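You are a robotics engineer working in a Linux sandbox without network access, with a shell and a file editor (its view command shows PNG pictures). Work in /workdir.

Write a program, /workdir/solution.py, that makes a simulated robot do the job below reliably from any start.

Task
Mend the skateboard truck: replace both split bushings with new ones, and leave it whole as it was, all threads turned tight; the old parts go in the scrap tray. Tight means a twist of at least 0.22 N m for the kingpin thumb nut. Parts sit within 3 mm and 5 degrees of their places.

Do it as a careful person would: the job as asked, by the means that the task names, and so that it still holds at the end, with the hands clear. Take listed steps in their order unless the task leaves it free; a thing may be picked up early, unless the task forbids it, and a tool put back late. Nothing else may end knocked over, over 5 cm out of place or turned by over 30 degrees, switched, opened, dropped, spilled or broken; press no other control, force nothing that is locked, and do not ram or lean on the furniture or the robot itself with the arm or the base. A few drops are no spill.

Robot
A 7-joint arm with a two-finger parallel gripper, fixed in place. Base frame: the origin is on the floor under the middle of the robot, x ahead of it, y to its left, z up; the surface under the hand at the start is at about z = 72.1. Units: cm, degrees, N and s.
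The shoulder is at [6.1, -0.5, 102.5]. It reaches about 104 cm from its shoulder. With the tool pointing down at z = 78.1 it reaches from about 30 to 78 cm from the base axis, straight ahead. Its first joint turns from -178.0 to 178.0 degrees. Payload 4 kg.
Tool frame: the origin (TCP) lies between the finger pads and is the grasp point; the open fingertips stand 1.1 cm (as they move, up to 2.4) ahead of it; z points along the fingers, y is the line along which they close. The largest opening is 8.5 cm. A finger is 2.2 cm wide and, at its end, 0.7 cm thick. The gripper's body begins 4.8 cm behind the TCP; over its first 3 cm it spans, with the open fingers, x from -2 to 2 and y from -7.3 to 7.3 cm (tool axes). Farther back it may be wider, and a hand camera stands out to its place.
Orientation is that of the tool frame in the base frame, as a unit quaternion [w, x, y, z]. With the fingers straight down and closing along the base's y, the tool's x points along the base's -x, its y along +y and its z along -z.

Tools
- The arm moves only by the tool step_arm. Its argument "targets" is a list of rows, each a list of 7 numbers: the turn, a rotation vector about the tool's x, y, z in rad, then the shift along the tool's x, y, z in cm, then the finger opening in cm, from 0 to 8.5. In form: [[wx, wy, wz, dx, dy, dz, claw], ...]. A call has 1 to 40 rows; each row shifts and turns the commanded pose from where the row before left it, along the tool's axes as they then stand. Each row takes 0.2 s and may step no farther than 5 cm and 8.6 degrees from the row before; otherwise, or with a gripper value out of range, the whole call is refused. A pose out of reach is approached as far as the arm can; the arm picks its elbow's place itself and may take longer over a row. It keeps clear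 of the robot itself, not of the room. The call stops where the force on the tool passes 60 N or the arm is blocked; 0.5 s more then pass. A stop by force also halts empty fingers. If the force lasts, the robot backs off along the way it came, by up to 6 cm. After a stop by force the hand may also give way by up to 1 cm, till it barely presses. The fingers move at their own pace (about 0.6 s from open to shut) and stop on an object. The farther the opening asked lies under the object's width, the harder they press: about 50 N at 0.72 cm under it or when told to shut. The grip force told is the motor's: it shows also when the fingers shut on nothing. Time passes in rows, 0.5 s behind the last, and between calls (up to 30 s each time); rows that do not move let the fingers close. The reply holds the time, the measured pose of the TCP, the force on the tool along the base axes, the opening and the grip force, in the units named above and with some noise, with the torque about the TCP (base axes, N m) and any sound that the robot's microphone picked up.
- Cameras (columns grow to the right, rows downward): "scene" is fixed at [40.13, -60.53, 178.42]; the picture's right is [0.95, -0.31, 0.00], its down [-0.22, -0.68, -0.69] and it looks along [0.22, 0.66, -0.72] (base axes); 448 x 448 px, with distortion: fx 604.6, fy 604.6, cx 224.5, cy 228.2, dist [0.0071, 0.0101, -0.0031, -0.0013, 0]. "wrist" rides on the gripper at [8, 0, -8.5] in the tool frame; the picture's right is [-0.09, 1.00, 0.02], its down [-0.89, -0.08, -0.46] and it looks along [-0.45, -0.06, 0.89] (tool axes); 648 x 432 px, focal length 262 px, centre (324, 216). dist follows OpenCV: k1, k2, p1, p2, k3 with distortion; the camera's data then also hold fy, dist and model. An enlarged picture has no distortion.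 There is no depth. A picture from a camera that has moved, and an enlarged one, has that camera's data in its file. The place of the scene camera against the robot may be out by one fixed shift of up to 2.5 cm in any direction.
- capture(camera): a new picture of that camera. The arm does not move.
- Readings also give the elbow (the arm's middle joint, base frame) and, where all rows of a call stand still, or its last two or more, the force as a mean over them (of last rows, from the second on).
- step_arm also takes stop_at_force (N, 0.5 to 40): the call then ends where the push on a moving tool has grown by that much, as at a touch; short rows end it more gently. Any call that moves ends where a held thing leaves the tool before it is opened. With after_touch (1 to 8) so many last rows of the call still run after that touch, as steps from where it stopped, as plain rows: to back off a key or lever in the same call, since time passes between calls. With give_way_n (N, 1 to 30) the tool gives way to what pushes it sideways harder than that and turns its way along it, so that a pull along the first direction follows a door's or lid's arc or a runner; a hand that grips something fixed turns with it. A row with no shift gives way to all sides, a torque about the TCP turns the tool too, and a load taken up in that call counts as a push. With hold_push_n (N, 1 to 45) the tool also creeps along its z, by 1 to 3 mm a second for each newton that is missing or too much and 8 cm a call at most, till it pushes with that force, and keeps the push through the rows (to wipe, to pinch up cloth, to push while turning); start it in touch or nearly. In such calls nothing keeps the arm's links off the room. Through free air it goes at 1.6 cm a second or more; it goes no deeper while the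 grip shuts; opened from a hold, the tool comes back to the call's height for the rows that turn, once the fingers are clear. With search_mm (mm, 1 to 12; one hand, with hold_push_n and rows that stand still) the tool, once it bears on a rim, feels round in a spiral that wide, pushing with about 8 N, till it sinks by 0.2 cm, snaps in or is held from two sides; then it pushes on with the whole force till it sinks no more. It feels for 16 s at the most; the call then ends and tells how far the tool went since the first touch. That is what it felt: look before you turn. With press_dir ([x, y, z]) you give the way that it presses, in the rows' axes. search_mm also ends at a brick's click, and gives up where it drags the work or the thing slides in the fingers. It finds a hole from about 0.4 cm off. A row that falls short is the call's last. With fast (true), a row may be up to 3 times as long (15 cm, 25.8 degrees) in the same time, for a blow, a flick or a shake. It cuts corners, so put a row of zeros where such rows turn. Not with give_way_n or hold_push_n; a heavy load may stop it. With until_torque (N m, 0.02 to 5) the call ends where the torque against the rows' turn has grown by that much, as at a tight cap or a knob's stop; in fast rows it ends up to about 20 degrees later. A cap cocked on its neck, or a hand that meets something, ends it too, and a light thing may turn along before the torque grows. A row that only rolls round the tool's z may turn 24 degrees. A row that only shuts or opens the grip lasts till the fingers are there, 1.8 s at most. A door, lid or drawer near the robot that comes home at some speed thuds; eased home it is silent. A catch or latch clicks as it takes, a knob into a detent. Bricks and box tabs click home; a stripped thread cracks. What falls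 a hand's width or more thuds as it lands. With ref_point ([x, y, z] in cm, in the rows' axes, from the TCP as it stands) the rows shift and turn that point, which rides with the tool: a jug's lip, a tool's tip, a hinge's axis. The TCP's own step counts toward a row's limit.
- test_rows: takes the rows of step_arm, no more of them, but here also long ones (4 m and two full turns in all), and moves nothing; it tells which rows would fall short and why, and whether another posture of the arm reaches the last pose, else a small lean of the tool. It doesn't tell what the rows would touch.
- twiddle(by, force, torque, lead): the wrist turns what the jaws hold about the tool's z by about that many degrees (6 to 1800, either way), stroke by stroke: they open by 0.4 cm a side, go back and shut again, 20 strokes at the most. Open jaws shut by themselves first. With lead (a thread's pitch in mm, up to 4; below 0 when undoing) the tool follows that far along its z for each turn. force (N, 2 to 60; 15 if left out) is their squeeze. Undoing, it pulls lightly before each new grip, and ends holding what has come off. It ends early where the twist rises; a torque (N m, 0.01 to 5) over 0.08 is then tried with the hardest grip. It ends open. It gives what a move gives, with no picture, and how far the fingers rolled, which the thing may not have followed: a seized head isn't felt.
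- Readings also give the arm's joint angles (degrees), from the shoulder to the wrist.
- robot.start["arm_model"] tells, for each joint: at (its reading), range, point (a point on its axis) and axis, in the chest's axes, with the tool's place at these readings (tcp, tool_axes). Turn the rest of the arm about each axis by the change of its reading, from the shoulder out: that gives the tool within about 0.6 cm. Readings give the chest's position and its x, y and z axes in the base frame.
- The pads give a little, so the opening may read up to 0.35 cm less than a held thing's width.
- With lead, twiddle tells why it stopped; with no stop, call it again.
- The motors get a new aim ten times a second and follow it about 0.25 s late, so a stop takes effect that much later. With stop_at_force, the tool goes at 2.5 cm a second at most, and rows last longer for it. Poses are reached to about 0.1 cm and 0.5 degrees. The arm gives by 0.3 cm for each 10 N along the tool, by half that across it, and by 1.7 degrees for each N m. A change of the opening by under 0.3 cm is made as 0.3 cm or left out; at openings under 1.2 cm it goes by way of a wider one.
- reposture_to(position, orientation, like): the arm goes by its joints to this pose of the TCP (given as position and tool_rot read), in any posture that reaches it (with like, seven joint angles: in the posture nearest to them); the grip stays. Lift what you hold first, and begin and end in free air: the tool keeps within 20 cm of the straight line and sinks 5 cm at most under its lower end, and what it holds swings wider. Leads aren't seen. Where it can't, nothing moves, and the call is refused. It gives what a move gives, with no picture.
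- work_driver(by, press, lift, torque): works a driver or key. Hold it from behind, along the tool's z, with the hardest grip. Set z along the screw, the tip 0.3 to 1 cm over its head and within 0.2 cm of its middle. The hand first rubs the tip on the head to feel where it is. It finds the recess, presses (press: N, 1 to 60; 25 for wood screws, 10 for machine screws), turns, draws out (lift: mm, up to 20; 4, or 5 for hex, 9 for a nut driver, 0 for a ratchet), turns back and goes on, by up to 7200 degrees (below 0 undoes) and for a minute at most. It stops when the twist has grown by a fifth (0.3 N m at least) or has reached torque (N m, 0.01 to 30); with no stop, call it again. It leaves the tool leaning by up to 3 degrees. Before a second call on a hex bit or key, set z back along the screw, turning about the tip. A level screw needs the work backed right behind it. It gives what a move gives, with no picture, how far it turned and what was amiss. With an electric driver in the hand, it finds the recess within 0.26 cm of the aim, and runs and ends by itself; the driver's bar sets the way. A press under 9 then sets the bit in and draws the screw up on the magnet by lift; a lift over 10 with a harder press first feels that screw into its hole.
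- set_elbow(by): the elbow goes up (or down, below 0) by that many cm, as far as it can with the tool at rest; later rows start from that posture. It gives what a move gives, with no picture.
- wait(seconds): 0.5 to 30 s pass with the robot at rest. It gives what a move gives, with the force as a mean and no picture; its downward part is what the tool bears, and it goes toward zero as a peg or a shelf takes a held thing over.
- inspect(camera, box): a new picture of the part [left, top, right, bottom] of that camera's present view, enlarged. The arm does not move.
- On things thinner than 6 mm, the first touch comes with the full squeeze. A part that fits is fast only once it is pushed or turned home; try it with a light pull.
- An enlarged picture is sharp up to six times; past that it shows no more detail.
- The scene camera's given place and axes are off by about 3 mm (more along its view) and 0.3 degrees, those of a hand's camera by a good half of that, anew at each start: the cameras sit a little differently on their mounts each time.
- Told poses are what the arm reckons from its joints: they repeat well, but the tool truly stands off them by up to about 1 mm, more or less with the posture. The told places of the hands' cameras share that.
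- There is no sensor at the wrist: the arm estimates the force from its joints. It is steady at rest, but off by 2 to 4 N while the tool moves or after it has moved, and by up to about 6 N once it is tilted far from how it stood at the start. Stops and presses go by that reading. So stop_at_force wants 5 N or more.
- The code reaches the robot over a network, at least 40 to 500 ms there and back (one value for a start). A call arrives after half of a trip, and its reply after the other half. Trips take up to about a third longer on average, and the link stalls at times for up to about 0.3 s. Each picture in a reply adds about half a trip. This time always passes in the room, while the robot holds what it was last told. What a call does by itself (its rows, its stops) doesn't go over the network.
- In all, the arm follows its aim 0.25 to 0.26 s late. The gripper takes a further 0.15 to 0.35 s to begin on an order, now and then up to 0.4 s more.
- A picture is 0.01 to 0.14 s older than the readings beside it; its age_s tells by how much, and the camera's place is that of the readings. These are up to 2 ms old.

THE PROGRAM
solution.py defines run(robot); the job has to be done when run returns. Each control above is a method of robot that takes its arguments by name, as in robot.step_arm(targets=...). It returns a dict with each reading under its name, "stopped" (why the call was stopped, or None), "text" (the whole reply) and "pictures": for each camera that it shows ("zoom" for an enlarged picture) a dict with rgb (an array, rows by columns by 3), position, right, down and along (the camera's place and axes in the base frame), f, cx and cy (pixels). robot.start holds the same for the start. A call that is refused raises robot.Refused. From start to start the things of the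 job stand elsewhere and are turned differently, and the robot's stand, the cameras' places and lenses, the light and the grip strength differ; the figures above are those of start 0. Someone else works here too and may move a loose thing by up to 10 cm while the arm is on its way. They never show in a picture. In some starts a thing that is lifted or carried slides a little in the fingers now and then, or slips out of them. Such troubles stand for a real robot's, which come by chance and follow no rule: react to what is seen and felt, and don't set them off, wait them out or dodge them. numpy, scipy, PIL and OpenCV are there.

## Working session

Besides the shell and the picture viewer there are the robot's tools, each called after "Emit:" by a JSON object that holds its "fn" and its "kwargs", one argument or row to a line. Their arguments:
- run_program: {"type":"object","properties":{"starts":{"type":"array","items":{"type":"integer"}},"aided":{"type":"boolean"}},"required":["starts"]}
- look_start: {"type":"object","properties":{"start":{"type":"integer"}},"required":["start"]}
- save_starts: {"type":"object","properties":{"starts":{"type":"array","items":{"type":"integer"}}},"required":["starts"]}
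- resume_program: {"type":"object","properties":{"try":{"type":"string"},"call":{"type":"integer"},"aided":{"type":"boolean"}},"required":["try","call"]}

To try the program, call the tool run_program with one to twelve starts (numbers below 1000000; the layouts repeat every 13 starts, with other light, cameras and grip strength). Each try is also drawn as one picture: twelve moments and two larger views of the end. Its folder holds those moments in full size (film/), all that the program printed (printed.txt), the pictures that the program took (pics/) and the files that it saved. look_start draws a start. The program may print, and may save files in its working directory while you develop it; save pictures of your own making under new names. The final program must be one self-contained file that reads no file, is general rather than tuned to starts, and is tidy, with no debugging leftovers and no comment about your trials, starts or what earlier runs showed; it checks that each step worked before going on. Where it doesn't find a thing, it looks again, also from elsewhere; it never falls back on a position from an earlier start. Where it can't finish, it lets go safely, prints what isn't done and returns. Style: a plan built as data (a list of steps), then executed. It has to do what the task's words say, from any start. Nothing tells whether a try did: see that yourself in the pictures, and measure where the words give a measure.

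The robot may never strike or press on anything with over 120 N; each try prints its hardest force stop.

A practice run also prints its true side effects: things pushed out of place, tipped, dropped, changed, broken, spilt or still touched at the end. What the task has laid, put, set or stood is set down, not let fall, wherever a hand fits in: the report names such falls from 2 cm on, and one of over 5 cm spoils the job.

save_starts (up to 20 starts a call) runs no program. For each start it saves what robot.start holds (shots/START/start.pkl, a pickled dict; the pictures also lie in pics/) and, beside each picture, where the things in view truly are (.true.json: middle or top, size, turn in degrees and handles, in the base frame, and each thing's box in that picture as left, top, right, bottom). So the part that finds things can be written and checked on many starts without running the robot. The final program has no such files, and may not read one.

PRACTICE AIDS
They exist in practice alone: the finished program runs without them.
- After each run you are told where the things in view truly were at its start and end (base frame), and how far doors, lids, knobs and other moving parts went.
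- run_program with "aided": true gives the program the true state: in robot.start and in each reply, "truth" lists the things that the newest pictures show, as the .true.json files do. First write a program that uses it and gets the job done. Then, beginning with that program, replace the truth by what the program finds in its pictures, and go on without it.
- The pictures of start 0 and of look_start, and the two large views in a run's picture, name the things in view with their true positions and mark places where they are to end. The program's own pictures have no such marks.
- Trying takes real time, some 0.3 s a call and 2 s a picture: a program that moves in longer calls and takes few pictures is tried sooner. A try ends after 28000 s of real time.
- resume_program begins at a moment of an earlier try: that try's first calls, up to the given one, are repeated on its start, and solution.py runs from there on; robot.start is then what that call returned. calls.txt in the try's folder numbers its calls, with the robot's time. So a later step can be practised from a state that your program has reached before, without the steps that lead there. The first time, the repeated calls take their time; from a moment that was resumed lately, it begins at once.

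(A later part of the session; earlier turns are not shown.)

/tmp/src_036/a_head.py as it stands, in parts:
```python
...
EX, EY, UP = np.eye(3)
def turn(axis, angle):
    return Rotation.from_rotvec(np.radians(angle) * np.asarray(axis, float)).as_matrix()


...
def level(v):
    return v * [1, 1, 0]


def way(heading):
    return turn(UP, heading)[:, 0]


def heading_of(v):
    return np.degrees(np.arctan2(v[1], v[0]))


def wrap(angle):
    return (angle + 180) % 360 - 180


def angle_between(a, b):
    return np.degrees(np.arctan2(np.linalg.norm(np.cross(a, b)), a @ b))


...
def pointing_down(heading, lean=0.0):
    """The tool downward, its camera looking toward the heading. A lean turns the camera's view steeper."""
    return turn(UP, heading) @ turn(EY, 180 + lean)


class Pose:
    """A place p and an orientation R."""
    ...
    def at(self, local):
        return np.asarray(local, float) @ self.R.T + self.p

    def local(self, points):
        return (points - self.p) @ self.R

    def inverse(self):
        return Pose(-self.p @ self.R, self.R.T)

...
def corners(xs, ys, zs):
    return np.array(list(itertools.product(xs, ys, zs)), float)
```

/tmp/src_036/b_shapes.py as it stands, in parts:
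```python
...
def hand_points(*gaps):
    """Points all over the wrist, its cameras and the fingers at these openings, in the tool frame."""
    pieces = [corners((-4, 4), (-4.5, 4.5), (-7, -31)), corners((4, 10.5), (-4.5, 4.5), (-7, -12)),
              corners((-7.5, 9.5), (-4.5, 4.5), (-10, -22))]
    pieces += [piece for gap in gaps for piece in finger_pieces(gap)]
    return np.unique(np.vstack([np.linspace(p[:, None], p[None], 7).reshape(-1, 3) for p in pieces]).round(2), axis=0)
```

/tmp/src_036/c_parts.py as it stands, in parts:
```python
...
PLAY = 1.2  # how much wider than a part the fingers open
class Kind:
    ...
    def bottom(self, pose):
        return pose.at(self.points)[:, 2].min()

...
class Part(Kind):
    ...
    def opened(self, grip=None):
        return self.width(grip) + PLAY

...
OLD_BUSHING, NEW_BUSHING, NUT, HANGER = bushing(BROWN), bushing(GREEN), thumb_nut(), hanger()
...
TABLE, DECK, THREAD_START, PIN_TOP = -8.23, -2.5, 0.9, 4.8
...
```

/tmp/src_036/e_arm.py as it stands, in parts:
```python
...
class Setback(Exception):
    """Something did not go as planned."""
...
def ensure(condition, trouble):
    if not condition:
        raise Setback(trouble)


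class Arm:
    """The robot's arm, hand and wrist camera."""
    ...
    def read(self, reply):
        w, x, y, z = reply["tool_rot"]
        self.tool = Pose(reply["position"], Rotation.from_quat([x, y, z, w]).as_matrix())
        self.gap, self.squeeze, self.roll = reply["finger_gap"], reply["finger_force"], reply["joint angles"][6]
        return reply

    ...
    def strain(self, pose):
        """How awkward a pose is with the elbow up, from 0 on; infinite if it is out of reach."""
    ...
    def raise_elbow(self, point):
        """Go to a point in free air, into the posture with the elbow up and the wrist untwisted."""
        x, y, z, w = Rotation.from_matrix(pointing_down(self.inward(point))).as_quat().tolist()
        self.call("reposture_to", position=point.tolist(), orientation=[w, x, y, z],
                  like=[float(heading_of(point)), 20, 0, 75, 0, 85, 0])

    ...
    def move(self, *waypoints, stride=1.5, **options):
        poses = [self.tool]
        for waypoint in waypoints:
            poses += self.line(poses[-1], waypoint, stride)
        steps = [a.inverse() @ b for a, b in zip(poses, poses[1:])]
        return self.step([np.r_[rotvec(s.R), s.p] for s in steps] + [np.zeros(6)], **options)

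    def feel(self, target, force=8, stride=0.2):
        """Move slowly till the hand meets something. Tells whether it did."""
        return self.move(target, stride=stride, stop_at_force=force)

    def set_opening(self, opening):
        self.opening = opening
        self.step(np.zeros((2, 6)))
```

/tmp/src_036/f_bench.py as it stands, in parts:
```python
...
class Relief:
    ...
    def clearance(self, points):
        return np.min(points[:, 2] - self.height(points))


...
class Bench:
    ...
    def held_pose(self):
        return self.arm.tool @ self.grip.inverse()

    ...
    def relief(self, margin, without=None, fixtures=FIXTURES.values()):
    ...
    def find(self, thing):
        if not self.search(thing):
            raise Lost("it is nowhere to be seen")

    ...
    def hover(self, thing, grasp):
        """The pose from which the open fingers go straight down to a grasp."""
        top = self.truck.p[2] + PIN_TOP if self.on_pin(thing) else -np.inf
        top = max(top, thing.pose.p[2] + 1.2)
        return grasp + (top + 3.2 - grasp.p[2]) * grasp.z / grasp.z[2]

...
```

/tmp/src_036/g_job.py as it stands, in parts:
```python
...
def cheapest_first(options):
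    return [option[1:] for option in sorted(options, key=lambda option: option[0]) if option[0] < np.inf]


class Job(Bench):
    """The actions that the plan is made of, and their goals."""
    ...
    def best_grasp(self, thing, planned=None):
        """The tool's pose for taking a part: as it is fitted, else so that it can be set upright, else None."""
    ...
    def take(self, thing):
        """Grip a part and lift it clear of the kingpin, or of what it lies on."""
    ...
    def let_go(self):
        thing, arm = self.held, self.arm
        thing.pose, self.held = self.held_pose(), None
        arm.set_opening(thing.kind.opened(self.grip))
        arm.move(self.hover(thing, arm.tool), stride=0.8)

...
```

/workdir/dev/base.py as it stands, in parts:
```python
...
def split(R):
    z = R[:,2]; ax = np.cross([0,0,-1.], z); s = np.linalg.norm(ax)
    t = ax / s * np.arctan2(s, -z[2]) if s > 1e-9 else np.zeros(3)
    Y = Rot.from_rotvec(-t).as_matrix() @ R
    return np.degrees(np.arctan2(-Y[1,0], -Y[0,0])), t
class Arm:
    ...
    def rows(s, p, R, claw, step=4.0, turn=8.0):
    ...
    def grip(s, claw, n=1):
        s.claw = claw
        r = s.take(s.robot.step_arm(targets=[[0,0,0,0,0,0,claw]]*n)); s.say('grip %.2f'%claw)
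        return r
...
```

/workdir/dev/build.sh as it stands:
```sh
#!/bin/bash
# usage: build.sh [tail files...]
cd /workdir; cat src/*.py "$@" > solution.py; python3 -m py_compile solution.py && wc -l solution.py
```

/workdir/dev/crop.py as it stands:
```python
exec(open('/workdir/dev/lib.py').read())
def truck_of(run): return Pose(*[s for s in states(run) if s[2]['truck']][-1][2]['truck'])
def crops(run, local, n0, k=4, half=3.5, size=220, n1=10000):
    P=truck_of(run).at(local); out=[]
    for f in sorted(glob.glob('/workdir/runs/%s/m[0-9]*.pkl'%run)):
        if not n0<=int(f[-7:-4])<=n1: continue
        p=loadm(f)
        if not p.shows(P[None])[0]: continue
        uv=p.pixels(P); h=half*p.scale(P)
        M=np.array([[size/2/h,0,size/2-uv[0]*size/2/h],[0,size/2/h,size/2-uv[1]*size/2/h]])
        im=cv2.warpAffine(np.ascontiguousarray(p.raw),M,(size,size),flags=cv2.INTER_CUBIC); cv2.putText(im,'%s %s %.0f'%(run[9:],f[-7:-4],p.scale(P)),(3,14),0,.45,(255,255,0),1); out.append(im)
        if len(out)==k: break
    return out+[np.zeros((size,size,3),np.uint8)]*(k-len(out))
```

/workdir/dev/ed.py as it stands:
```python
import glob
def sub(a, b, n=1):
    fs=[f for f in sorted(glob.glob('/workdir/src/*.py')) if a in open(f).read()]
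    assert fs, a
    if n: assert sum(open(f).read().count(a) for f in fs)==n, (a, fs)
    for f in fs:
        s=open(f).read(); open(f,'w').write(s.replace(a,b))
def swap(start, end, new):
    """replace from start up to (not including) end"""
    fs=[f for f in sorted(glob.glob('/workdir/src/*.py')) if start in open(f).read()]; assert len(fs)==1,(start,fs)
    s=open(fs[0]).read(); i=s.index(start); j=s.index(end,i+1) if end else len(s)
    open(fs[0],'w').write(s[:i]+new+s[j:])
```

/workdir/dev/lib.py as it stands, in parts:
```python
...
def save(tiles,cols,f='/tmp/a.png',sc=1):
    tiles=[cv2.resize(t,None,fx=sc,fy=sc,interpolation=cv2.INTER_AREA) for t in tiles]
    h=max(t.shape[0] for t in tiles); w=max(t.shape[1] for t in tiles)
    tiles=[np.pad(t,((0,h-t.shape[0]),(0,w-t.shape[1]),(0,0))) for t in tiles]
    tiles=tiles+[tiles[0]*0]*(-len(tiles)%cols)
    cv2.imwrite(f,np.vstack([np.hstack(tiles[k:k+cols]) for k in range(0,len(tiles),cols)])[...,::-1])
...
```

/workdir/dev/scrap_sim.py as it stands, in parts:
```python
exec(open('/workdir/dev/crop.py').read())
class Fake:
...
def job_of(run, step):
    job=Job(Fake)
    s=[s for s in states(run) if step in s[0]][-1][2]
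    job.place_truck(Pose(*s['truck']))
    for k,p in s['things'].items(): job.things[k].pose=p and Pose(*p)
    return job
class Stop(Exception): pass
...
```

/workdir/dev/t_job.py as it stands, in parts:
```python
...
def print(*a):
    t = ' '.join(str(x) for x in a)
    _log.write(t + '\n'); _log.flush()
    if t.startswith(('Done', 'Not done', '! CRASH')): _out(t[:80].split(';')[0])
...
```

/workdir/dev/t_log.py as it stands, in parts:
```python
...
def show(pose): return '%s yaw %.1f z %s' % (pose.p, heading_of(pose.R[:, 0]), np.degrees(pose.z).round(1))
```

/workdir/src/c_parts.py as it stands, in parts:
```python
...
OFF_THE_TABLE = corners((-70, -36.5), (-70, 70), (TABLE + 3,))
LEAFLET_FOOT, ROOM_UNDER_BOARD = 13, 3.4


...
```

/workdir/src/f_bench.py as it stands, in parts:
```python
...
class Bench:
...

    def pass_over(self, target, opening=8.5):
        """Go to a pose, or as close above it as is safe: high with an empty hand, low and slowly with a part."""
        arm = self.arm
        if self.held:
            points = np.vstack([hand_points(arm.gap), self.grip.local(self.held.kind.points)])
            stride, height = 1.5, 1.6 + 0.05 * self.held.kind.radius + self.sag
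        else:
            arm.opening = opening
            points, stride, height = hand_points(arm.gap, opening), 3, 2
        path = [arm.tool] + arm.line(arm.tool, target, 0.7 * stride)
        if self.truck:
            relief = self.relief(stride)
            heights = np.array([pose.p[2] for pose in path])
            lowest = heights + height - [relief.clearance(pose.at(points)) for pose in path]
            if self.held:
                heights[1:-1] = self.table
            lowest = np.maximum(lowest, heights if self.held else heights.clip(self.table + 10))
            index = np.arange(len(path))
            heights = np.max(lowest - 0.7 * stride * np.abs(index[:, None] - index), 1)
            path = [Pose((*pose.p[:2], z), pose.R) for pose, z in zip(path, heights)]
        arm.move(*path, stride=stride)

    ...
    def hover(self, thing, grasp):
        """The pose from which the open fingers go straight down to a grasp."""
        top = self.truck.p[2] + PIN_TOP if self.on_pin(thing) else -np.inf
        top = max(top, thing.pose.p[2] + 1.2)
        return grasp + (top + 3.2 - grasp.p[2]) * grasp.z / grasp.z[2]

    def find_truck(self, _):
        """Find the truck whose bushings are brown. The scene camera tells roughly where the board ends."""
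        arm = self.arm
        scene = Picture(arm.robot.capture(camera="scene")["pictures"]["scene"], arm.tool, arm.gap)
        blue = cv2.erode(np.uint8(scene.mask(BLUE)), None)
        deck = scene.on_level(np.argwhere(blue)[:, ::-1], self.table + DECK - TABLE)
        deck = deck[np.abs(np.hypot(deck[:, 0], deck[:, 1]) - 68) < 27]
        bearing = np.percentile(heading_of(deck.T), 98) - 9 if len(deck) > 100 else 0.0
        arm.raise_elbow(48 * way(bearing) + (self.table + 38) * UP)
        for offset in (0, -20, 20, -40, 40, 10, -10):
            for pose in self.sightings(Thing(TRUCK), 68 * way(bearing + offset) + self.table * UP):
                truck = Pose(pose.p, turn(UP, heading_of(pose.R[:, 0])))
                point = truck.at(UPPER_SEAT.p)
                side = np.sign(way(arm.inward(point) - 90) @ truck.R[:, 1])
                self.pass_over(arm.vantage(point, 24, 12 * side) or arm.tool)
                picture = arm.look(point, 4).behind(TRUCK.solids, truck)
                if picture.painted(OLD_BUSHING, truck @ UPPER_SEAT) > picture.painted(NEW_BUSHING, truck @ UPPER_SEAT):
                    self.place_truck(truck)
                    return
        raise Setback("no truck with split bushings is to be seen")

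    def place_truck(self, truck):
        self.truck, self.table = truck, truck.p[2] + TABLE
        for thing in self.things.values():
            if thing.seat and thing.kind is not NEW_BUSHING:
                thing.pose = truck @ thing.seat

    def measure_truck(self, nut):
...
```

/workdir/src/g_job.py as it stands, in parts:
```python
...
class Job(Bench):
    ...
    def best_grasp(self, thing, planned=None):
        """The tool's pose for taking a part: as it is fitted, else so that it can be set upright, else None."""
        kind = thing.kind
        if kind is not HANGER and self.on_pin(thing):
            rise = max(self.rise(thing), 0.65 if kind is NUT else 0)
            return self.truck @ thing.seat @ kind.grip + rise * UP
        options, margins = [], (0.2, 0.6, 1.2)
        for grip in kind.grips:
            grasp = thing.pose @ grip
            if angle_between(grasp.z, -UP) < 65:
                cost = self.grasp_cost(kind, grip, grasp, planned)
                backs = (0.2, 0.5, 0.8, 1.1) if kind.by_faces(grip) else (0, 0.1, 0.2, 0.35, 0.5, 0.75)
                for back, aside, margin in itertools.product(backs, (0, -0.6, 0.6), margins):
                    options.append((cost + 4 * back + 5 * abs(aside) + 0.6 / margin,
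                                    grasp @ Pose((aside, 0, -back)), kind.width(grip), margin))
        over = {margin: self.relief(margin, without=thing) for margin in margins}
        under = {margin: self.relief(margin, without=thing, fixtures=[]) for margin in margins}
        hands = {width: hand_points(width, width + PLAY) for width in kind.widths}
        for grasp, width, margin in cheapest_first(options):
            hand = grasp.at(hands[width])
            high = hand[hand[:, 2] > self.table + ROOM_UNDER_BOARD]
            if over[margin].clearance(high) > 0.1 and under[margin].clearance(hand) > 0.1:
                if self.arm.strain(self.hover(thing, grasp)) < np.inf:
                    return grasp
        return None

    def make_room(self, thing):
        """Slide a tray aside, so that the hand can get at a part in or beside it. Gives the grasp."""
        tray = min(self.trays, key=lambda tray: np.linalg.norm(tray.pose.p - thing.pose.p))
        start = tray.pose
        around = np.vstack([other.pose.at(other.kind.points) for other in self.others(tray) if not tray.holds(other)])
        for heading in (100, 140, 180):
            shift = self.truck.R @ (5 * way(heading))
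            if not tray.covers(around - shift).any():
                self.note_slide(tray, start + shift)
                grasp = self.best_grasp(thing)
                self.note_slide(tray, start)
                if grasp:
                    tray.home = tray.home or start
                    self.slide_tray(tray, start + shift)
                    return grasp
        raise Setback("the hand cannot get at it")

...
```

```bash
cd /workdir && cat > /tmp/e1.py <<'EOF'
import sys; sys.path.insert(0,'/workdir/dev')
from ed import *
sub('''LEAFLET_FOOT, ROOM_UNDER_BOARD = 13, 3.4
''','''LEAFLET_FOOT = 13
ROOM_UNDER_BOARD = (2, 10), (4.6, 3.4)  # places along y, and the free heights there
''')
sub('''        over = {margin: self.relief(margin, without=thing) for margin in margins}
        under = {margin: self.relief(margin, without=thing, fixtures=[]) for margin in margins}
        hands = {width: hand_points(width, width + PLAY) for width in kind.widths}
        for grasp, width, margin in cheapest_first(options):
            hand = grasp.at(hands[width])
            high = hand[hand[:, 2] > self.table + ROOM_UNDER_BOARD]
            if over[margin].clearance(high) > 0.1 and under[margin].clearance(hand) > 0.1:
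                if self.arm.strain(self.hover(thing, grasp)) < np.inf:
                    return grasp
        return None
''','''        is_free = {margin: self.room_round(thing, margin) for margin in margins}
        hands = {width: hand_points(width, width + PLAY) for width in kind.widths}
        for grasp, width, margin in cheapest_first(options):
            if is_free[margin](grasp.at(hands[width])) and self.arm.strain(self.hover(thing, grasp)) < np.inf:
                return grasp
        return None
''')
sub('''    def pass_over(self, target, opening=8.5):
''','''    def room_round(self, thing, margin):
        """A test of whether the hand's points keep a margin from all but this thing. They may be under the board."""
        over, under = self.relief(margin, without=thing), self.relief(margin, without=thing, fixtures=[])

        def is_free(hand):
            high = hand[:, 2] > self.table + np.interp(self.truck.local(hand)[:, 1], *ROOM_UNDER_BOARD)
            return over.clearance(hand[high]) > 0.1 and under.clearance(hand) > 0.1

        return is_free

    def pass_over(self, target, opening=8.5):
''')
sub('''        """Slide a tray aside, so that the hand can get at a part in or beside it. Gives the grasp."""
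''','''        """Slide a tray aside or draw the part out, so that the hand can get at it. Gives the grasp."""
''')
sub('''                    return grasp
        raise Setback("the hand cannot get at it")
''','''                    return grasp
        grasp = thing.kind is not HANGER and self.draw_out(thing) and self.best_grasp(thing)
        ensure(grasp, "the hand cannot get at it")
        return grasp

    def draw_out(self, thing):
        """Reach in under the board's edge and draw a small part toward the robot. Tells whether there was room."""
        arm, opening, is_free = self.arm, 2 * thing.kind.radius + 0.8, self.room_round(thing, 0.6)
        inward, hand = arm.inward(thing.pose.p), hand_points(1, opening)
        back = 5 * way(inward)
        for depth, rise, lean in corners((0.8, 1.3, 1.8), (0.2, 0.6, 1), range(20, 61, 5)):
            grasp = Pose(thing.pose.p + rise * UP, pointing_down(inward, lean)) @ Pose(-depth * UP)
            if is_free(grasp.at(hand)) and is_free((grasp + back).at(hand)):
                break
        else:
            return False
        above = Pose(thing.pose.p + 2 * back + 22 * UP, pointing_down(inward))
        self.pass_over(above)
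        self.travel(grasp + back, opening)
        if not arm.feel(grasp, 10):
            arm.set_opening(0)
            thing.pose += back
        arm.move(grasp + (back + 0.2 * UP), stride=0.4)
        arm.set_opening(opening)
        arm.move(arm.tool + 4 * UP, above)
        arm.raise_elbow(above.p)
        self.find(thing)
        return True
''')
EOF
python3 /tmp/e1.py && cat > /tmp/s1.py <<'EOF'
exec(open('/workdir/dev/scrap_sim.py').read().split("if __name__")[0])
for run in ('034_start19','034_start20','034_start13'):
  for name,rest in (('nut',1),('nut',0),('new lower',0),('new lower',1)):
    job=job_of(run,'undo the thumb'); th=job.things[name]; rows=[]
    for y in (-14,0,8):
      out=[]
      for x in (-12,-11,-10,-9,-8,-7):
        p=Pose(R=turn(UP,40)@th.kind.rests[rest][0]); th.pose=p+(job.truck.at((x,y,TABLE))-th.kind.bottom(p)*UP)
        if job.best_grasp(th): out.append(' ok'); continue
        job.pass_over=lambda *a:None
        def travel(t,*a): raise Stop(t)
        job.travel=travel
        try: job.draw_out(th); out.append('  -')
        except Stop as s: out.append('%3.0f'%angle_between(s.args[0].z,-UP))
      rows.append(' '.join(out))
    print(run,name[:3],rest,'r%.0f h%.0f'%(np.hypot(*job.truck.at((-10,-14,0))[:2]), wrap(job.arm.inward(job.truck.at((-10,-14,0)))+180-heading_of(job.truck.R[:,0]))),' | '.join(rows))
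EOF
time python3 /tmp/s1.py
```

```text
034_start19 nut 1 r63 h-10  ok  ok  55  60   -   - |  ok   -   -   -   -   - |  ok   -   -   -   -   -
034_start19 nut 0 r63 h-10  ok  ok  55  60   -   - |  ok   -   -   -   -   - |  ok  ok   -   -   -   -
034_start19 new 0 r63 h-10  ok  ok  ok  60   -   - |  ok   -   -   -   -   - |  ok  ok   -   -   -   -
034_start19 new 1 r63 h-10  ok  ok  ok  60   -   - |  ok   -   -   -   -   - |  ok  ok   -   -   -   -
034_start20 nut 1 r58 h-24  ok  60   -   -   -   - |   -   -   -   -   -   - |  ok  ok  ok   -   -   -
034_start20 nut 0 r58 h-24  ok  60   -   -   -   - |   -   -   -   -   -   - |  ok  ok   -   -   -   -
034_start20 new 0 r58 h-24  ok  ok  60   -   -   - |   -   -   -   -   -   - |  ok  ok  ok   -   -   -
034_start20 new 1 r58 h-24  ok  55  55   -   -   - |  ok   -   -   -   -   - |  ok  ok  ok   -   -   -
034_start13 nut 1 r64 h-9  ok  35  55  60   -   - |   -   -   -   -   -   - |  ok  ok  ok  ok   -   -
034_start13 nut 0 r64 h-9  ok  ok  55  55   -   - |  ok   -   -   -   -   - |  ok  ok  ok   -   -   -
034_start13 new 0 r64 h-9  ok  ok  ok  60   -   - |  ok   -   -   -   -   - |   -  ok   -   -   -   -
034_start13 new 1 r64 h-9  ok  35  55  60   -   - |   -   -   -   -   -   - |  ok  ok  ok   -   -   -
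real	3m2.094s
user	2m54.247s
sys	0m0.740s
```

```bash
cd /workdir && cat > /tmp/s2.py <<'EOF'
exec(open('/workdir/dev/crop.py').read())
t=crops('034_start19',(-10.6,-13.1,-6.6),66,k=40,half=9,size=300)
t=[x for x in t if x.any()]
save(t[::max(len(t)//8,1)][:8],4,'/tmp/a.png')
EOF
python3 /tmp/s2.py; ls runs/036_start408/pics | tail -20
```

```text
517_zoom.json
517_zoom.png
518_zoom.json
518_zoom.png
519_zoom.json
519_zoom.png
521_zoom.json
521_zoom.png
522_zoom.json
522_zoom.png
523_zoom.json
523_zoom.png
524_zoom.json
524_zoom.png
525_zoom.json
525_zoom.png
527_zoom.json
527_zoom.png
529_zoom.json
529_zoom.png
```

View /tmp/a.png

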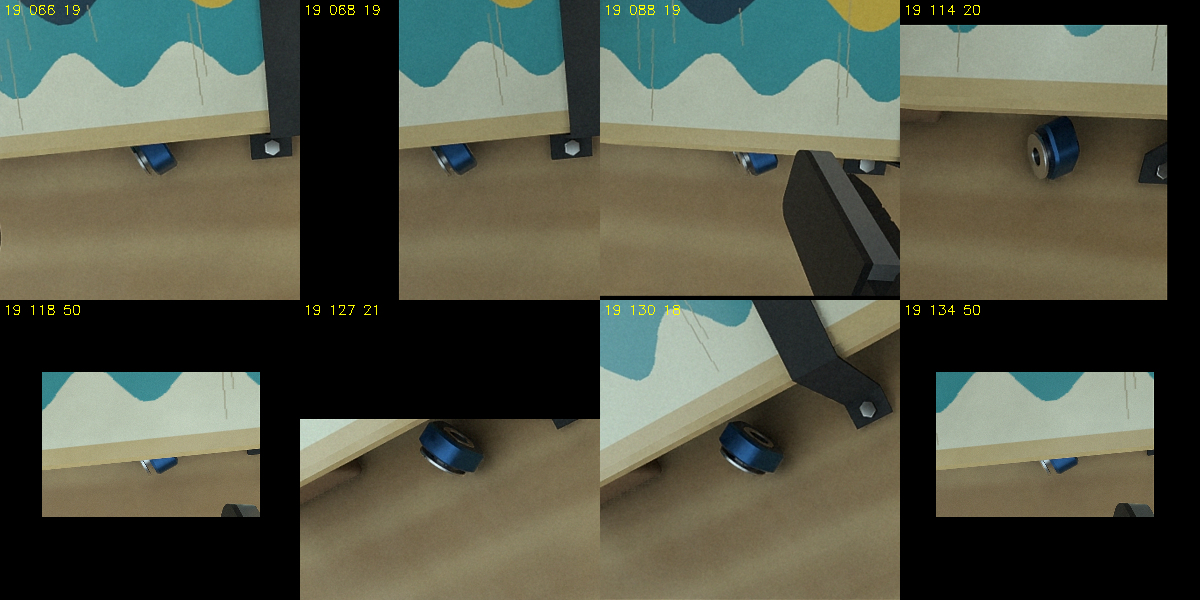

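```bash
cd /workdir && cat > /tmp/e2.py <<'EOF'
import sys; sys.path.insert(0,'/workdir/dev')
from ed import *
sub('''        for depth, rise, lean in corners((0.8, 1.3, 1.8), (0.2, 0.6, 1), range(20, 61, 5)):
            grasp = Pose(thing.pose.p + rise * UP, pointing_down(inward, lean)) @ Pose(-depth * UP)
''','''        for lean, short, aside in corners(range(35, 71, 5), (1.4, 1.9), (0, -0.5, 0.5)):
            grasp = Pose(thing.pose.p, pointing_down(inward, lean)) @ Pose((aside, 0, -short))
''')
EOF
python3 /tmp/e2.py; sed -i 's/for y in (-14,0,8)/for y in (-14,-7)/; s/(-12,-11,-10,-9,-8,-7)/(-11,-10,-9,-8,-7,-6)/; s/(("nut",1).*:/XX/' /tmp/s1.py; time python3 /tmp/s1.py
cat > dev/t_edge.py <<'EOF'
# ---- draw_out test, development only
def _stage(job, thing):
    arm = job.arm
    rng = np.random.default_rng(int(abs(np.sum(arm.robot.start['pictures']['scene']['position'])) * 100) + 1)
    x, y, yaw, side = rng.uniform(-10.3, -8.5), rng.uniform(-15, -7), rng.uniform(-80, 80), rng.uniform() < 0.7
    print('STAGE', x, y, yaw, side)
    spot = job.truck.at((x, y, TABLE)); inward = arm.inward(spot); near = spot + 8 * way(inward)
    job.take(thing)
    def lay(R):
        pose = Pose(R=R @ job.grip.inverse().R); pose += near - thing.kind.bottom(pose) * UP
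        release = pose @ job.grip
        job.travel(release + 2 * UP); arm.feel(release + -1.6 * UP, 7); job.let_go(); job.find(thing)
    lay(pointing_down(inward))
    if side:
        grasp = Pose(thing.pose.p + 0.3 * UP, pointing_down(inward + 90, 38)) @ Pose(-2 * UP)
        job.travel(grasp + 3 * UP, thing.kind.opened()); arm.feel(grasp, 8); arm.set_opening(0)
        job.held, job.grip = thing, thing.pose.inverse() @ arm.tool
        arm.move(arm.tool + 3 * UP)
        lay(pointing_down(inward + 90 - abs(yaw), -45))
    if not side or 1:
        inward = heading_of(thing.pose.p - spot)
        R = pointing_down(arm.inward(spot), 60)
        grasp = Pose(thing.pose.p + 0.5 * UP, R) @ Pose(-1.9 * UP)
        above = Pose(thing.pose.p + 5 * way(inward) + 22 * UP, pointing_down(inward))
        job.pass_over(above); job.travel(grasp + 3 * UP, 4.5); arm.feel(grasp, 8); arm.set_opening(0)
        shift = level(spot - thing.pose.p)
        arm.feel(arm.tool + (shift + 0.1 * UP), 10); arm.set_opening(4.5); thing.pose += shift
        arm.move(grasp + 0.3 * UP, grasp + 4 * UP, above); arm.raise_elbow(above.p)
    job.find(thing)
    print('STAGED', show(job.truck.inverse() @ thing.pose), job.best_grasp(thing))
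PLAN = PLAN[:6] + [('stage', 'nut', _stage, None), PLAN[6], ('stage', 'old upper', _stage, None), PLAN[9]] + PLAN[-1:]
_call2 = Arm.call
def call(self, name, **kw):
    r = _call2(self, name, **kw)
    if angle_between(self.tool.z, -UP) > 30 or name == 'reposture_to': print('      J', r['joint angles'])
    return r
Arm.call = call
EOF
dev/build.sh dev/t_log.py dev/t_job.py dev/t_edge.py
```

```text
034_start19 nut 1 r63 h-10  ok  35  55   -   -   - |  ok  ok  50   -   -   -
034_start19 nut 0 r63 h-10  ok  45  60   -   -   - |  ok  40  55   -   -   -
034_start19 new 0 r63 h-10  ok  ok   -   -   -   - |  ok  ok   -   -   -   -
034_start19 new 1 r63 h-10  ok  ok  60   -   -   - |  ok  ok  55   -   -   -
034_start20 nut 1 r58 h-24  45  60   -   -   -   - |  ok  50   -   -   -   -
034_start20 nut 0 r58 h-24  50  60   -   -   -   - |  40  55   -   -   -   -
034_start20 new 0 r58 h-24  ok   -   -   -   -   - |   -   -   -   -   -   -
034_start20 new 1 r58 h-24  40   -   -   -   -   - |  ok  55   -   -   -   -
034_start13 nut 1 r64 h-9  35  35  55   -   -   - |  35  35  50   -   -   -
034_start13 nut 0 r64 h-9  ok  45  60   -   -   - |  ok  40  55   -   -   -
034_start13 new 0 r64 h-9  ok  ok   -   -   -   - |  ok  ok   -   -   -   -
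034_start13 new 1 r64 h-9  35  40  60   -   -   - |  35  35  55   -   -   -
1583 solution.py
real	2m0.890s
user	1m58.308s
sys	0m0.413s
```

Emit:
{"fn": "run_program", "kwargs": {
  "starts": [19,20,13,5],
  "aided": true
}}

```text
start 19: the program ran to its end; ended at 426 s after 108 calls; force stops 0; side effects: none; picture: runs/038_start19/film.png
truly, at the start (base frame, cm): barrel bushing middle [30.9, 56.8, 72.2], turned -59.0 degrees; wheeled truck hanger middle [50.2, 50.7, 81.7], turned -46.0 degrees; barrel bushing middle [35.4, 54.2, 72.2], turned 65.0 degrees; kingpin thumb nut middle [51.7, 49.1, 83.7], turned -46.0 degrees; split bushing middle [51.7, 49.1, 82.0], turned -46.0 degrees; scrap tray inside top [39.7, 74.1, 71.5], turned -40.0 degrees; spares tray middle [33.6, 57.7, 71.7], turned -44.0 degrees
truly, at the end (base frame, cm): barrel bushing middle [30.9, 56.8, 72.2], turned -59.0 degrees; wheeled truck hanger middle [50.2, 50.7, 81.7], turned -46.0 degrees; barrel bushing middle [35.4, 54.2, 72.2], turned 65.0 degrees; kingpin thumb nut middle [53.3, 18.6, 72.0], turned -47.0 degrees; split bushing middle [51.7, 49.1, 82.0], turned -46.0 degrees; scrap tray inside top [39.7, 74.1, 71.5], turned -40.0 degrees; spares tray middle [33.6, 57.7, 71.7], turned -44.0 degrees; scrap tray middle [39.7, 74.1, 72.6], turned -40.0 degrees
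Not done: stage

start 20: the program ran to its end; ended at 382 s after 105 calls; force stops 0; side effects: none; picture: runs/038_start20/film.png
truly, at the start (base frame, cm): barrel bushing middle [51.6, 25.1, 72.6], turned -38.0 degrees; wheeled truck hanger middle [64.0, -5.3, 82.1], turned -89.0 degrees; barrel bushing middle [53.1, 18.1, 72.6], turned 126.0 degrees; kingpin thumb nut middle [64.1, -7.5, 84.3], turned 51.0 degrees; split bushing middle [64.1, -7.5, 82.5], turned -89.0 degrees; scrap tray inside top [71.2, 16.5, 71.9], turned -94.0 degrees
truly, at the end (base frame, cm): barrel bushing middle [51.6, 25.1, 72.6], turned -38.0 degrees; wheeled truck hanger middle [64.0, -5.3, 82.1], turned -89.0 degrees; barrel bushing middle [53.1, 18.1, 72.6], turned 126.0 degrees; kingpin thumb nut middle [40.2, -25.0, 72.5], turned -112.0 degrees; split bushing middle [64.1, -7.5, 82.5], turned -89.0 degrees; scrap tray inside top [71.2, 16.5, 71.9], turned -94.0 degrees; truck leaflet middle [89.6, -9.0, 84.8], turned -93.0 degrees; scrap tray middle [71.2, 16.5, 73.0], turned -94.0 degrees; spares tray middle [53.6, 23.1, 72.1], turned -72.0 degrees
Not done: stage

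start 13: the program ran to its end; ended at 433 s after 108 calls; force stops 0; side effects: none; picture: runs/038_start13/film.png
truly, at the start (base frame, cm): barrel bushing middle [58.9, 24.2, 73.2], turned 16.0 degrees; wheeled truck hanger middle [73.2, 5.1, 82.7], turned -91.0 degrees; barrel bushing middle [57.0, 19.6, 73.2], turned -124.0 degrees; kingpin thumb nut middle [73.1, 2.9, 84.7], turned -91.0 degrees; split bushing middle [73.1, 2.9, 81.1], turned -91.0 degrees; split bushing middle [73.1, 2.9, 83.1], turned -91.0 degrees; scrap tray inside top [80.8, 26.8, 72.5], turned -75.0 degrees
truly, at the end (base frame, cm): barrel bushing middle [58.9, 24.2, 73.2], turned 16.0 degrees; wheeled truck hanger middle [73.2, 5.1, 82.7], turned -91.0 degrees; barrel bushing middle [57.0, 19.6, 73.2], turned -124.0 degrees; kingpin thumb nut middle [52.7, -19.6, 73.1], turned -86.0 degrees; split bushing middle [73.1, 2.9, 81.1], turned -91.0 degrees; split bushing middle [73.1, 2.9, 83.1], turned -91.0 degrees; scrap tray inside top [80.8, 26.8, 72.5], turned -75.0 degrees; spares tray middle [58.2, 20.1, 72.7], turned -93.0 degrees; scrap tray middle [80.8, 26.8, 73.6], turned -75.0 degrees
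Not done: stage

start 5: the program ran to its end; ended at 441 s after 104 calls; force stops 0; side effects: none; picture: runs/038_start5/film.png
truly, at the start (base frame, cm): barrel bushing middle [55.1, 20.7, 73.2], turned -35.0 degrees; wheeled truck hanger middle [66.6, -2.2, 82.7], turned -97.0 degrees; barrel bushing middle [53.4, 12.0, 73.2], turned -82.0 degrees; kingpin thumb nut middle [66.4, -4.4, 84.7], turned -97.0 degrees; split bushing middle [66.4, -4.4, 83.0], turned -97.0 degrees; scrap tray inside top [75.4, 21.3, 72.5], turned -90.0 degrees; spares tray middle [54.7, 17.4, 72.7], turned -116.0 degrees
truly, at the end (base frame, cm): barrel bushing middle [55.1, 20.7, 73.2], turned -35.0 degrees; wheeled truck hanger middle [66.6, -2.2, 82.7], turned -97.0 degrees; barrel bushing middle [53.4, 12.0, 73.2], turned -82.0 degrees; kingpin thumb nut middle [39.3, -4.5, 73.0], turned -107.0 degrees; split bushing middle [66.4, -4.4, 83.0], turned -97.0 degrees; scrap tray inside top [75.4, 21.3, 72.5], turned -90.0 degrees; spares tray middle [54.7, 17.4, 72.7], turned -116.0 degrees; scrap tray middle [75.4, 21.3, 73.6], turned -90.0 degrees; truck leaflet middle [93.6, -8.6, 85.3], turned -105.0 degrees
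Not done: stage
```

```bash
cd /workdir && for s in 19 20; do echo == $s; sed -n '/^STAGE /,$p' runs/038_start$s/log.txt | cut -c1-190 | sed -n '1p;22,75p'; done
```

```text
== 19
STAGE -9.410776430104736 -13.146840348765295 66.70248523669639 True
   .64 r2 t324 [47.55 28.55 73.75] J7 3 [0. 0.] F [0.2, -2.6, -0.8] gap 4.37 0.0  
   .65 r5 t326 [47.53 28.53 76.43] J7 3 [0.1 0. ] F [0.9, -0.5, 0.1] gap 4.32 0.1  
   .66 r10 t328 [47.47 26.96 90.14] J7 6 [19.7 13.9] F [0.5, 1.4, -1.4] gap 8.51 0.0  
  L NUT 67 [0.75, 0.74, 0.73, 0.72] [array([-17.3, -11.9,  -7.3])] 2.3s
   .68 r7 t333 [51.85 23.11 83.02] J7 12 [12.3  8.7] F [-1.1, -2.4, -1.3] gap 8.51 0.1  
   .70 r8 t335 [44.91 32.93 83.13] J7 -4 [12.   8.4] F [1.7, -0.5, 0.0] gap 8.51 0.1  
  M look_closer NUT [71, 69, 67] 0.81 [47.54 28.56 72.1 ] yaw 16.9 z [ 0.1 -0.1 57.3] | truck [-17.26 -11.92  -7.17] yaw -27.0 z [-0.  -0.1 57.3] | err [-0.06  0.06  0.1 ] y-145.0 t0
  C 0.89 [0.91, 0.88, 0.67]
   .72 r22 t343 [48.27 27.51 81.04] J7 99 [-20.1  29.1] F [0.6, 1.0, -1.5] gap 4.32 0.0  
      J [-13.6, 64.2, -51.0, 84.2, 9.4, 56.0, 99.4]
   .73 r10{'stop_at_force': 12} t346 [48.17 27.58 77.  ] J7 100 [-20.4  28.7] F [0.9, -0.5, -1.6] gap 4.32 0.1  
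      J [-12.5, 67.9, -49.0, 84.2, 11.0, 52.9, 100.3]
   .74 r17{'stop_at_force': 8} t350 [48.24 27.51 73.9 ] J7 101 [-20.4  28.7] F [1.5, 0.6, -0.7] gap 4.32 0.1  
      J [-12.1, 71.0, -47.7, 83.8, 12.2, 50.7, 101.4]
   .75 r2 t351 [48.23 27.53 73.93] J7 102 [-20.1  29.1] F [1.7, 0.7, -0.3] gap 3.2 80.1  
      J [-12.4, 71.1, -48.0, 84.0, 12.2, 50.4, 101.7]
   .76 r4 t352 [48.16 27.51 76.93] J7 101 [-20.1  29.1] F [0.9, 0.8, 0.3] gap 3.2 80.8  
      J [-12.9, 68.1, -49.3, 84.5, 11.1, 52.5, 100.6]
   .77 r21 t358 [48.31 29.95 81.32] J7 20 [-19.8 -34. ] F [-0.2, -0.7, -1.6] gap 3.2 80.8  
      J [42.9, 77.9, 3.5, 25.7, 10.7, 117.5, 19.7]
   .78 r12{'stop_at_force': 12} t359 [48.3  29.95 81.31] J7 20 [-19.8 -34. ] F [-0.2, -0.7, -1.6] gap 3.2 80.5  ['out of reach, approached as far as the arm can: row 1 (row 1: joint 6 at its
      J [42.9, 77.9, 3.5, 25.8, 10.7, 117.5, 19.7]
Setback (stage): the arm fell short
   .79 r7{'stop_at_force': 20} t361 [48.32 29.96 82.33] J7 23 [-19.5 -34.1] F [-0.3, -2.2, -1.7] gap 3.2 80.6  
      J [45.6, 76.9, 16.4, 26.6, 0.4, 117.6, 23.3]
  M see_grip NUT [80] 0.90 [47.48 28.53 80.81] yaw -33.7 z [29.1 48.7  8.2] | hand [-0.    1.27  1.86] yaw -89.7 z [ -0.3 -35.7 -44.8] | err [-0.02  0.03  0.01] y149.0 t81
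STAGE -9.410776430104736 -13.146840348765295 66.70248523669639 True
   .81 r11 t364 [47.65 28.67 76.87] J7 12 [-0.1 -0.1] F [1.2, 0.7, -0.8] gap 3.2 80.6  
   .82 r20{'stop_at_force': 7} t368 [47.7  28.7  74.88] J7 12 [-0.1 -0.1] F [1.4, -0.9, -0.1] gap 3.2 80.7 stopped in row 14: the force on the tool changed by as much as was asked; the comma
   .83 r2 t369 [47.64 28.63 74.88] J7 13 [0.1 0.1] F [1.1, -0.8, -1.1] gap 4.37 0.0  
   .84 r4 t371 [47.67 28.61 77.06] J7 12 [0.1 0.1] F [1.5, -1.2, -0.8] gap 4.37 0.0  
   .85 r10 t373 [47.46 27.11 90.08] J7 17 [19.6 13.8] F [-0.5, -2.3, -0.6] gap 8.51 0.0  
  L NUT 86 [0.78, 0.77, 0.75] [array([-18. , -11.7,  -7.4])] 2.4s
   .87 r7 t378 [51.26 22.76 82.94] J7 24 [12.4  8.9] F [1.1, -0.5, -0.9] gap 8.51 0.1  
   .89 r8 t380 [44.21 32.66 83.1 ] J7 8 [12.1  8.5] F [1.3, -2.4, -1.5] gap 8.51 0.1  
  M look_closer NUT [88, 90, 86] 0.77 [46.86 28.17 71.99] yaw 69.6 z [ 0.3  0.3 57.3] | truck [-18.03 -11.73  -7.28] yaw 25.7 z [ 0.5 -0.  57.3] | err [-0.04 -0.03 -0.01] y124.0 t0
  C 0.89 [0.9, 0.89, 0.68]
   .91 r22 t388 [47.54 27.15 81.07] J7 110 [-20.2  29.2] F [0.0, 0.4, -0.9] gap 4.32 0.1  
      J [-9.3, 58.8, -39.5, 86.2, -4.0, 54.9, 109.8]
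   .92 r10{'stop_at_force': 12} t391 [47.57 27.09 76.8 ] J7 112 [-20.6  28.8] F [1.7, -1.1, -1.7] gap 4.32 0.2  
      J [-8.7, 63.3, -38.3, 85.9, -2.4, 51.7, 111.6]
   .93 r16{'stop_at_force': 8} t395 [47.53 27.08 73.77] J7 113 [-20.2  28.8] F [-0.1, -0.8, -2.4] gap 4.32 0.0  
      J [-8.2, 66.3, -37.4, 85.9, -1.3, 48.7, 112.6]
   .94 r2 t396 [47.57 27.09 73.82] J7 112 [-20.   28.9] F [-0.1, -0.8, -2.3] gap 3.2 80.7  
      J [-8.3, 66.2, -37.5, 86.2, -1.4, 48.4, 112.4]
   .95 r4 t398 [47.54 27.11 76.85] J7 111 [-20.   28.9] F [-0.8, -0.2, -2.9] gap 3.2 80.5  
      J [-8.8, 63.0, -38.5, 86.5, -2.1, 50.8, 111.1]
   .96 r21 t404 [48.29 29.97 81.32] J7 28 [-19.8 -33.9] F [0.3, -1.6, -0.1] gap 3.2 81.2  
      J [48.5, 78.8, 32.5, 26.6, -13.1, 117.7, 27.5]
   .97 r12{'stop_at_force': 12} t404 [48.3  29.96 81.32] J7 28 [-19.8 -33.9] F [0.3, -1.6, 0.0] gap 3.2 80.8  ['out of reach, approached as far as the arm can: row 1 (row 1: joint 6 at its e
      J [48.4, 78.8, 32.5, 26.6, -13.0, 117.7, 27.5]
Setback (stage): the arm fell short
   .98 r7{'stop_at_force': 20} t406 [48.32 29.94 82.26] J7 24 [-19.6 -33.9] F [0.4, -2.2, -0.1] gap 3.2 81.0  
      J [45.8, 77.0, 18.0, 26.5, -1.0, 117.6, 23.6]
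== 20
STAGE -10.232796028318246 -9.355151624923469 -71.6618397386826 True
   .65 r2 t276 [ 46.36 -14.36  74.08] J7 10 [0.1 0.1] F [-0.4, 1.0, 0.8] gap 4.37 0.0  
   .66 r5 t278 [ 46.33 -14.38  76.93] J7 10 [0.1 0.1] F [0.7, 0.6, 0.9] gap 4.39 0.1  
   .67 r10 t280 [ 48.61 -16.05  89.94] J7 10 [14.1 -4.9] F [-0.6, 1.4, 1.0] gap 8.52 0.0  
  L NUT 68 [0.5, 0.48, 0.47] [array([-17.7,  -6.6,  -7.1])] 2.1s
   .69 r7 t285 [ 44.8  -20.76  83.37] J7 23 [13.9 -4.9] F [0.1, 0.7, 2.0] gap 8.52 0.1  
   .71 r8 t287 [48.61 -9.4  88.14] J7 0 [13.9 -4.9] F [0.4, -0.7, 0.7] gap 8.52 0.2  
  M look_closer NUT [72, 70, 68] 0.64 [ 46.39 -14.24  72.41] yaw -8.1 z [ 0.5 -0.6 57.3] | truck [-17.75  -6.52  -7.31] yaw -8.7 z [ 0.5 -0.6 57.3] | err [-0.01  0.06 -0.09] y118.0 t0
  C 0.78 [0.81, 0.76, 0.49]
   .73 r22 t295 [ 46.13 -15.47  81.52] J7 115 [10.8 33.5] F [0.6, 0.1, 2.1] gap 4.32 0.1  
      J [-68.1, 53.3, -38.6, 98.8, -6.7, 49.9, 114.9]
   .74 r10{'stop_at_force': 12} t297 [ 45.96 -15.34  77.26] J7 117 [11.6 33.4] F [0.0, 2.2, 1.5] gap 4.32 0.1  
      J [-67.9, 58.1, -37.4, 100.1, -5.4, 44.3, 116.8]
   .75 r16{'stop_at_force': 8} t301 [ 45.98 -15.44  74.39] J7 118 [11.4 33.4] F [1.6, 0.8, 2.6] gap 4.32 0.0  
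      J [-67.4, 61.5, -36.3, 99.7, -4.3, 41.7, 117.8]
   .76 r2 t303 [ 45.97 -15.43  74.39] J7 118 [11.4 33.4] F [1.7, 0.8, 2.7] gap 3.12 43.9  
      J [-67.4, 61.5, -36.3, 99.7, -4.3, 41.7, 117.8]
   .77 r4 t304 [ 46.   -15.46  77.42] J7 116 [11.4 33.4] F [-0.1, 2.6, 1.6] gap 3.12 43.8  
      J [-68.0, 58.0, -37.6, 100.0, -5.2, 44.5, 116.5]
   .78 r22 t309 [ 48.16 -14.37  85.72] J7 16 [-40.4   0.4] F [-1.4, 1.5, 0.6] gap 3.12 44.1  
      J [-9.7, 62.9, 8.5, 53.7, 3.8, 107.1, 15.6]
   .79 r20{'stop_at_force': 12} t314 [ 48.26 -14.43  77.19] J7 14 [-38.7   0.2] F [0.7, 0.7, -0.9] gap 3.12 44.4 stopped in row 20: the force on the tool changed by as much as was asked; the
      J [-9.9, 68.1, 7.8, 57.2, 3.0, 96.1, 14.5]
Setback (stage): something was in the hand's way
   .80 r7{'stop_at_force': 20} t316 [ 48.21 -14.46  78.21] J7 15 [-38.8   0.3] F [0.5, 0.7, -0.2] gap 3.12 44.0  
      J [-9.9, 67.3, 7.8, 57.1, 3.1, 97.2, 14.6]
  M see_grip NUT [81] 0.89 [ 46.52 -14.41  76.66] yaw -89.3 z [56.6 -1.   8.9] | hand [0.02 1.27 1.91] yaw -91.1 z [ -1.5 -35.6 -44.9] | err [ 0.02 -0.01 -0.04] y81.0 t81
STAGE -10.232796028318246 -9.355151624923469 -71.6618397386826 True
   .82 r15 t320 [ 46.52 -14.53  77.4 ] J7 7 [ 0.1 -0.4] F [0.3, 1.2, -0.6] gap 3.12 44.0  
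   .83 r20{'stop_at_force': 7} t323 [ 46.64 -14.49  75.32] J7 8 [0.  0.1] F [0.0, 2.9, 2.3] gap 3.12 43.7 stopped in row 13: the force on the tool changed by as much as was asked; the comman
   .84 r2 t325 [ 46.58 -14.49  75.3 ] J7 8 [0.  0.1] F [-0.1, 2.2, 1.8] gap 4.39 0.1  
   .85 r4 t326 [ 46.56 -14.52  77.44] J7 8 [0.  0.1] F [-1.2, 0.3, 1.5] gap 4.39 0.0  
   .86 r10 t329 [ 48.67 -16.15  89.98] J7 8 [14.  -4.6] F [-0.9, 1.1, 0.9] gap 8.52 0.1  
  L NUT 87 [0.49, 0.48, 0.4] [array([-18.3,  -6.4,  -7.1])] 2.2s
   .88 r7 t333 [ 44.19 -20.68  83.4 ] J7 22 [14.  -4.9] F [2.2, -0.6, 1.4] gap 8.52 0.0  
   .90 r8 t336 [48.03 -9.27 88.05] J7 -1 [14.1 -5. ] F [-2.3, 0.7, 1.5] gap 8.52 0.0  
  M look_closer NUT [91, 89, 87] 0.66 [ 45.81 -14.16  72.41] yaw 44.1 z [ 0.4  0.1 57.3] | truck [-18.33  -6.43  -7.31] yaw 43.4 z [ 0.4  0.1 57.3] | err [ 0.01  0.04 -0.09] y26.0 t0
  C 0.78 [0.8, 0.75, 0.48]
   .92 r22 t344 [ 45.43 -15.33  81.47] J7 112 [11.5 33.3] F [0.1, 1.7, 1.2] gap 4.32 0.1  
      J [-71.0, 54.3, -42.4, 100.5, -3.0, 48.4, 112.0]
   .93 r10{'stop_at_force': 12} t346 [ 45.44 -15.34  77.22] J7 113 [11.1 33.6] F [0.9, 2.6, 2.1] gap 4.32 0.1  
      J [-69.9, 59.3, -40.4, 100.3, -1.3, 44.6, 113.3]
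   .94 r16{'stop_at_force': 8} t350 [ 45.41 -15.35  74.34] J7 115 [11.4 33.4] F [-0.4, 0.7, 0.0] gap 4.32 0.0  
      J [-68.9, 62.2, -38.4, 100.4, -1.2, 41.3, 115.4]
   .95 r2 t352 [ 45.41 -15.37  74.35] J7 115 [11.4 33.4] F [-0.4, 0.7, 0.1] gap 3.07 43.8  
      J [-68.9, 62.2, -38.4, 100.4, -1.1, 41.3, 115.4]
   .96 r4 t353 [ 45.43 -15.36  77.39] J7 114 [11.4 33.3] F [0.1, 2.3, 1.6] gap 3.07 43.7  
      J [-69.7, 58.6, -39.9, 100.7, -2.1, 44.2, 114.1]
   .97 r22 t358 [ 48.13 -14.41  85.74] J7 15 [-40.5   0.4] F [-1.2, 1.0, -0.4] gap 3.07 43.7  
      J [-10.7, 62.9, 6.2, 53.5, 5.3, 107.4, 14.8]
   .98 r20{'stop_at_force': 12} t363 [ 48.2  -14.43  77.64] J7 14 [-40.2   0.4] F [-0.9, 0.6, 1.1] gap 3.07 44.1 stopped in row 19: the force on the tool changed by as much as was asked; the
      J [-10.7, 69.5, 5.9, 54.4, 4.6, 99.6, 13.6]
Setback (stage): something was in the hand's way
   .99 r7{'stop_at_force': 20} t365 [ 48.16 -14.46  78.7 ] J7 14 [-40.5   0.1] F [-2.2, -0.5, -1.0] gap 3.07 43.6  
      J [-10.6, 68.7, 6.0, 54.3, 4.9, 100.8, 13.6]
```

```bash
cd /workdir && cat > dev/t_edge.py <<'EOF'
# ---- draw_out test, development only
def _stage(job, thing):
    arm = job.arm
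    rng = np.random.default_rng(int(abs(np.sum(arm.robot.start['pictures']['scene']['position'])) * 100) + arm.robot.n)
    x, y, yaw, side = rng.uniform(-9.9, -9.0), rng.uniform(-15, -7), rng.uniform(-60, 60), rng.uniform() < 0.7
    print('STAGE', x, y, yaw, side)
    spot = job.truck.at((x, y, TABLE)); inward = arm.inward(spot); near = spot + 7 * way(inward)
    above = Pose(near + 5 * way(inward) + 22 * UP, pointing_down(inward))
    job.take(thing)
    def lay(R, at):
        pose = Pose(R=R @ job.grip.inverse().R); pose += at - thing.kind.bottom(pose) * UP
        return pose @ job.grip
    def grab(R, up):
        grasp = Pose(thing.pose.p + up * UP, R) @ Pose(-1.9 * UP)
        job.travel(grasp + 3 * UP, thing.kind.opened()); arm.feel(grasp, 8); arm.set_opening(0)
        job.held, job.grip = thing, thing.pose.inverse() @ arm.tool
        arm.move(arm.tool + 1.5 * UP)
    release = lay(pointing_down(inward), near)
    job.travel(release + 2 * UP); arm.feel(release + -1.6 * UP, 7); job.let_go()
    if side: grab(pointing_down(inward, -18), 0.1)
    else: grab(pointing_down(inward, 55), 0.4)
    release = lay(pointing_down(inward, 55) @ turn(UP, yaw / 3 * side), spot)
    job.travel(release + (7 * way(inward) + 1.5 * UP)); arm.feel(release + (5 * way(inward) + 0.3 * UP), 10); arm.feel(release + 0.3 * UP, 10)
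    thing.pose, job.held = job.held_pose(), None
    arm.set_opening(5); arm.move(arm.tool + 6 * way(inward), stride=.5); arm.move(arm.tool + 4 * UP, above); arm.raise_elbow(above.p)
    job.find(thing)
    print('STAGED', show(job.truck.inverse() @ thing.pose), job.best_grasp(thing))
PLAN = PLAN[:6] + [('stage', 'nut', _stage, None), PLAN[6], ('stage', 'old upper', _stage, None), PLAN[9]] + PLAN[-1:]
_call2 = Arm.call
def call(self, name, **kw):
    r = _call2(self, name, **kw)
    if angle_between(self.tool.z, -UP) > 30 or name == 'reposture_to': print('      J', r['joint angles'])
    return r
Arm.call = call
_draw = Job.draw_out
def draw_out(self, thing):
    print('DRAW OUT', show(self.truck.inverse() @ thing.pose)); r = _draw(self, thing); print('DRAWN', r, show(self.truck.inverse() @ thing.pose)); return r
Job.draw_out = draw_out
EOF
dev/build.sh dev/t_log.py dev/t_job.py dev/t_edge.py
```

```text
1584 solution.py
```

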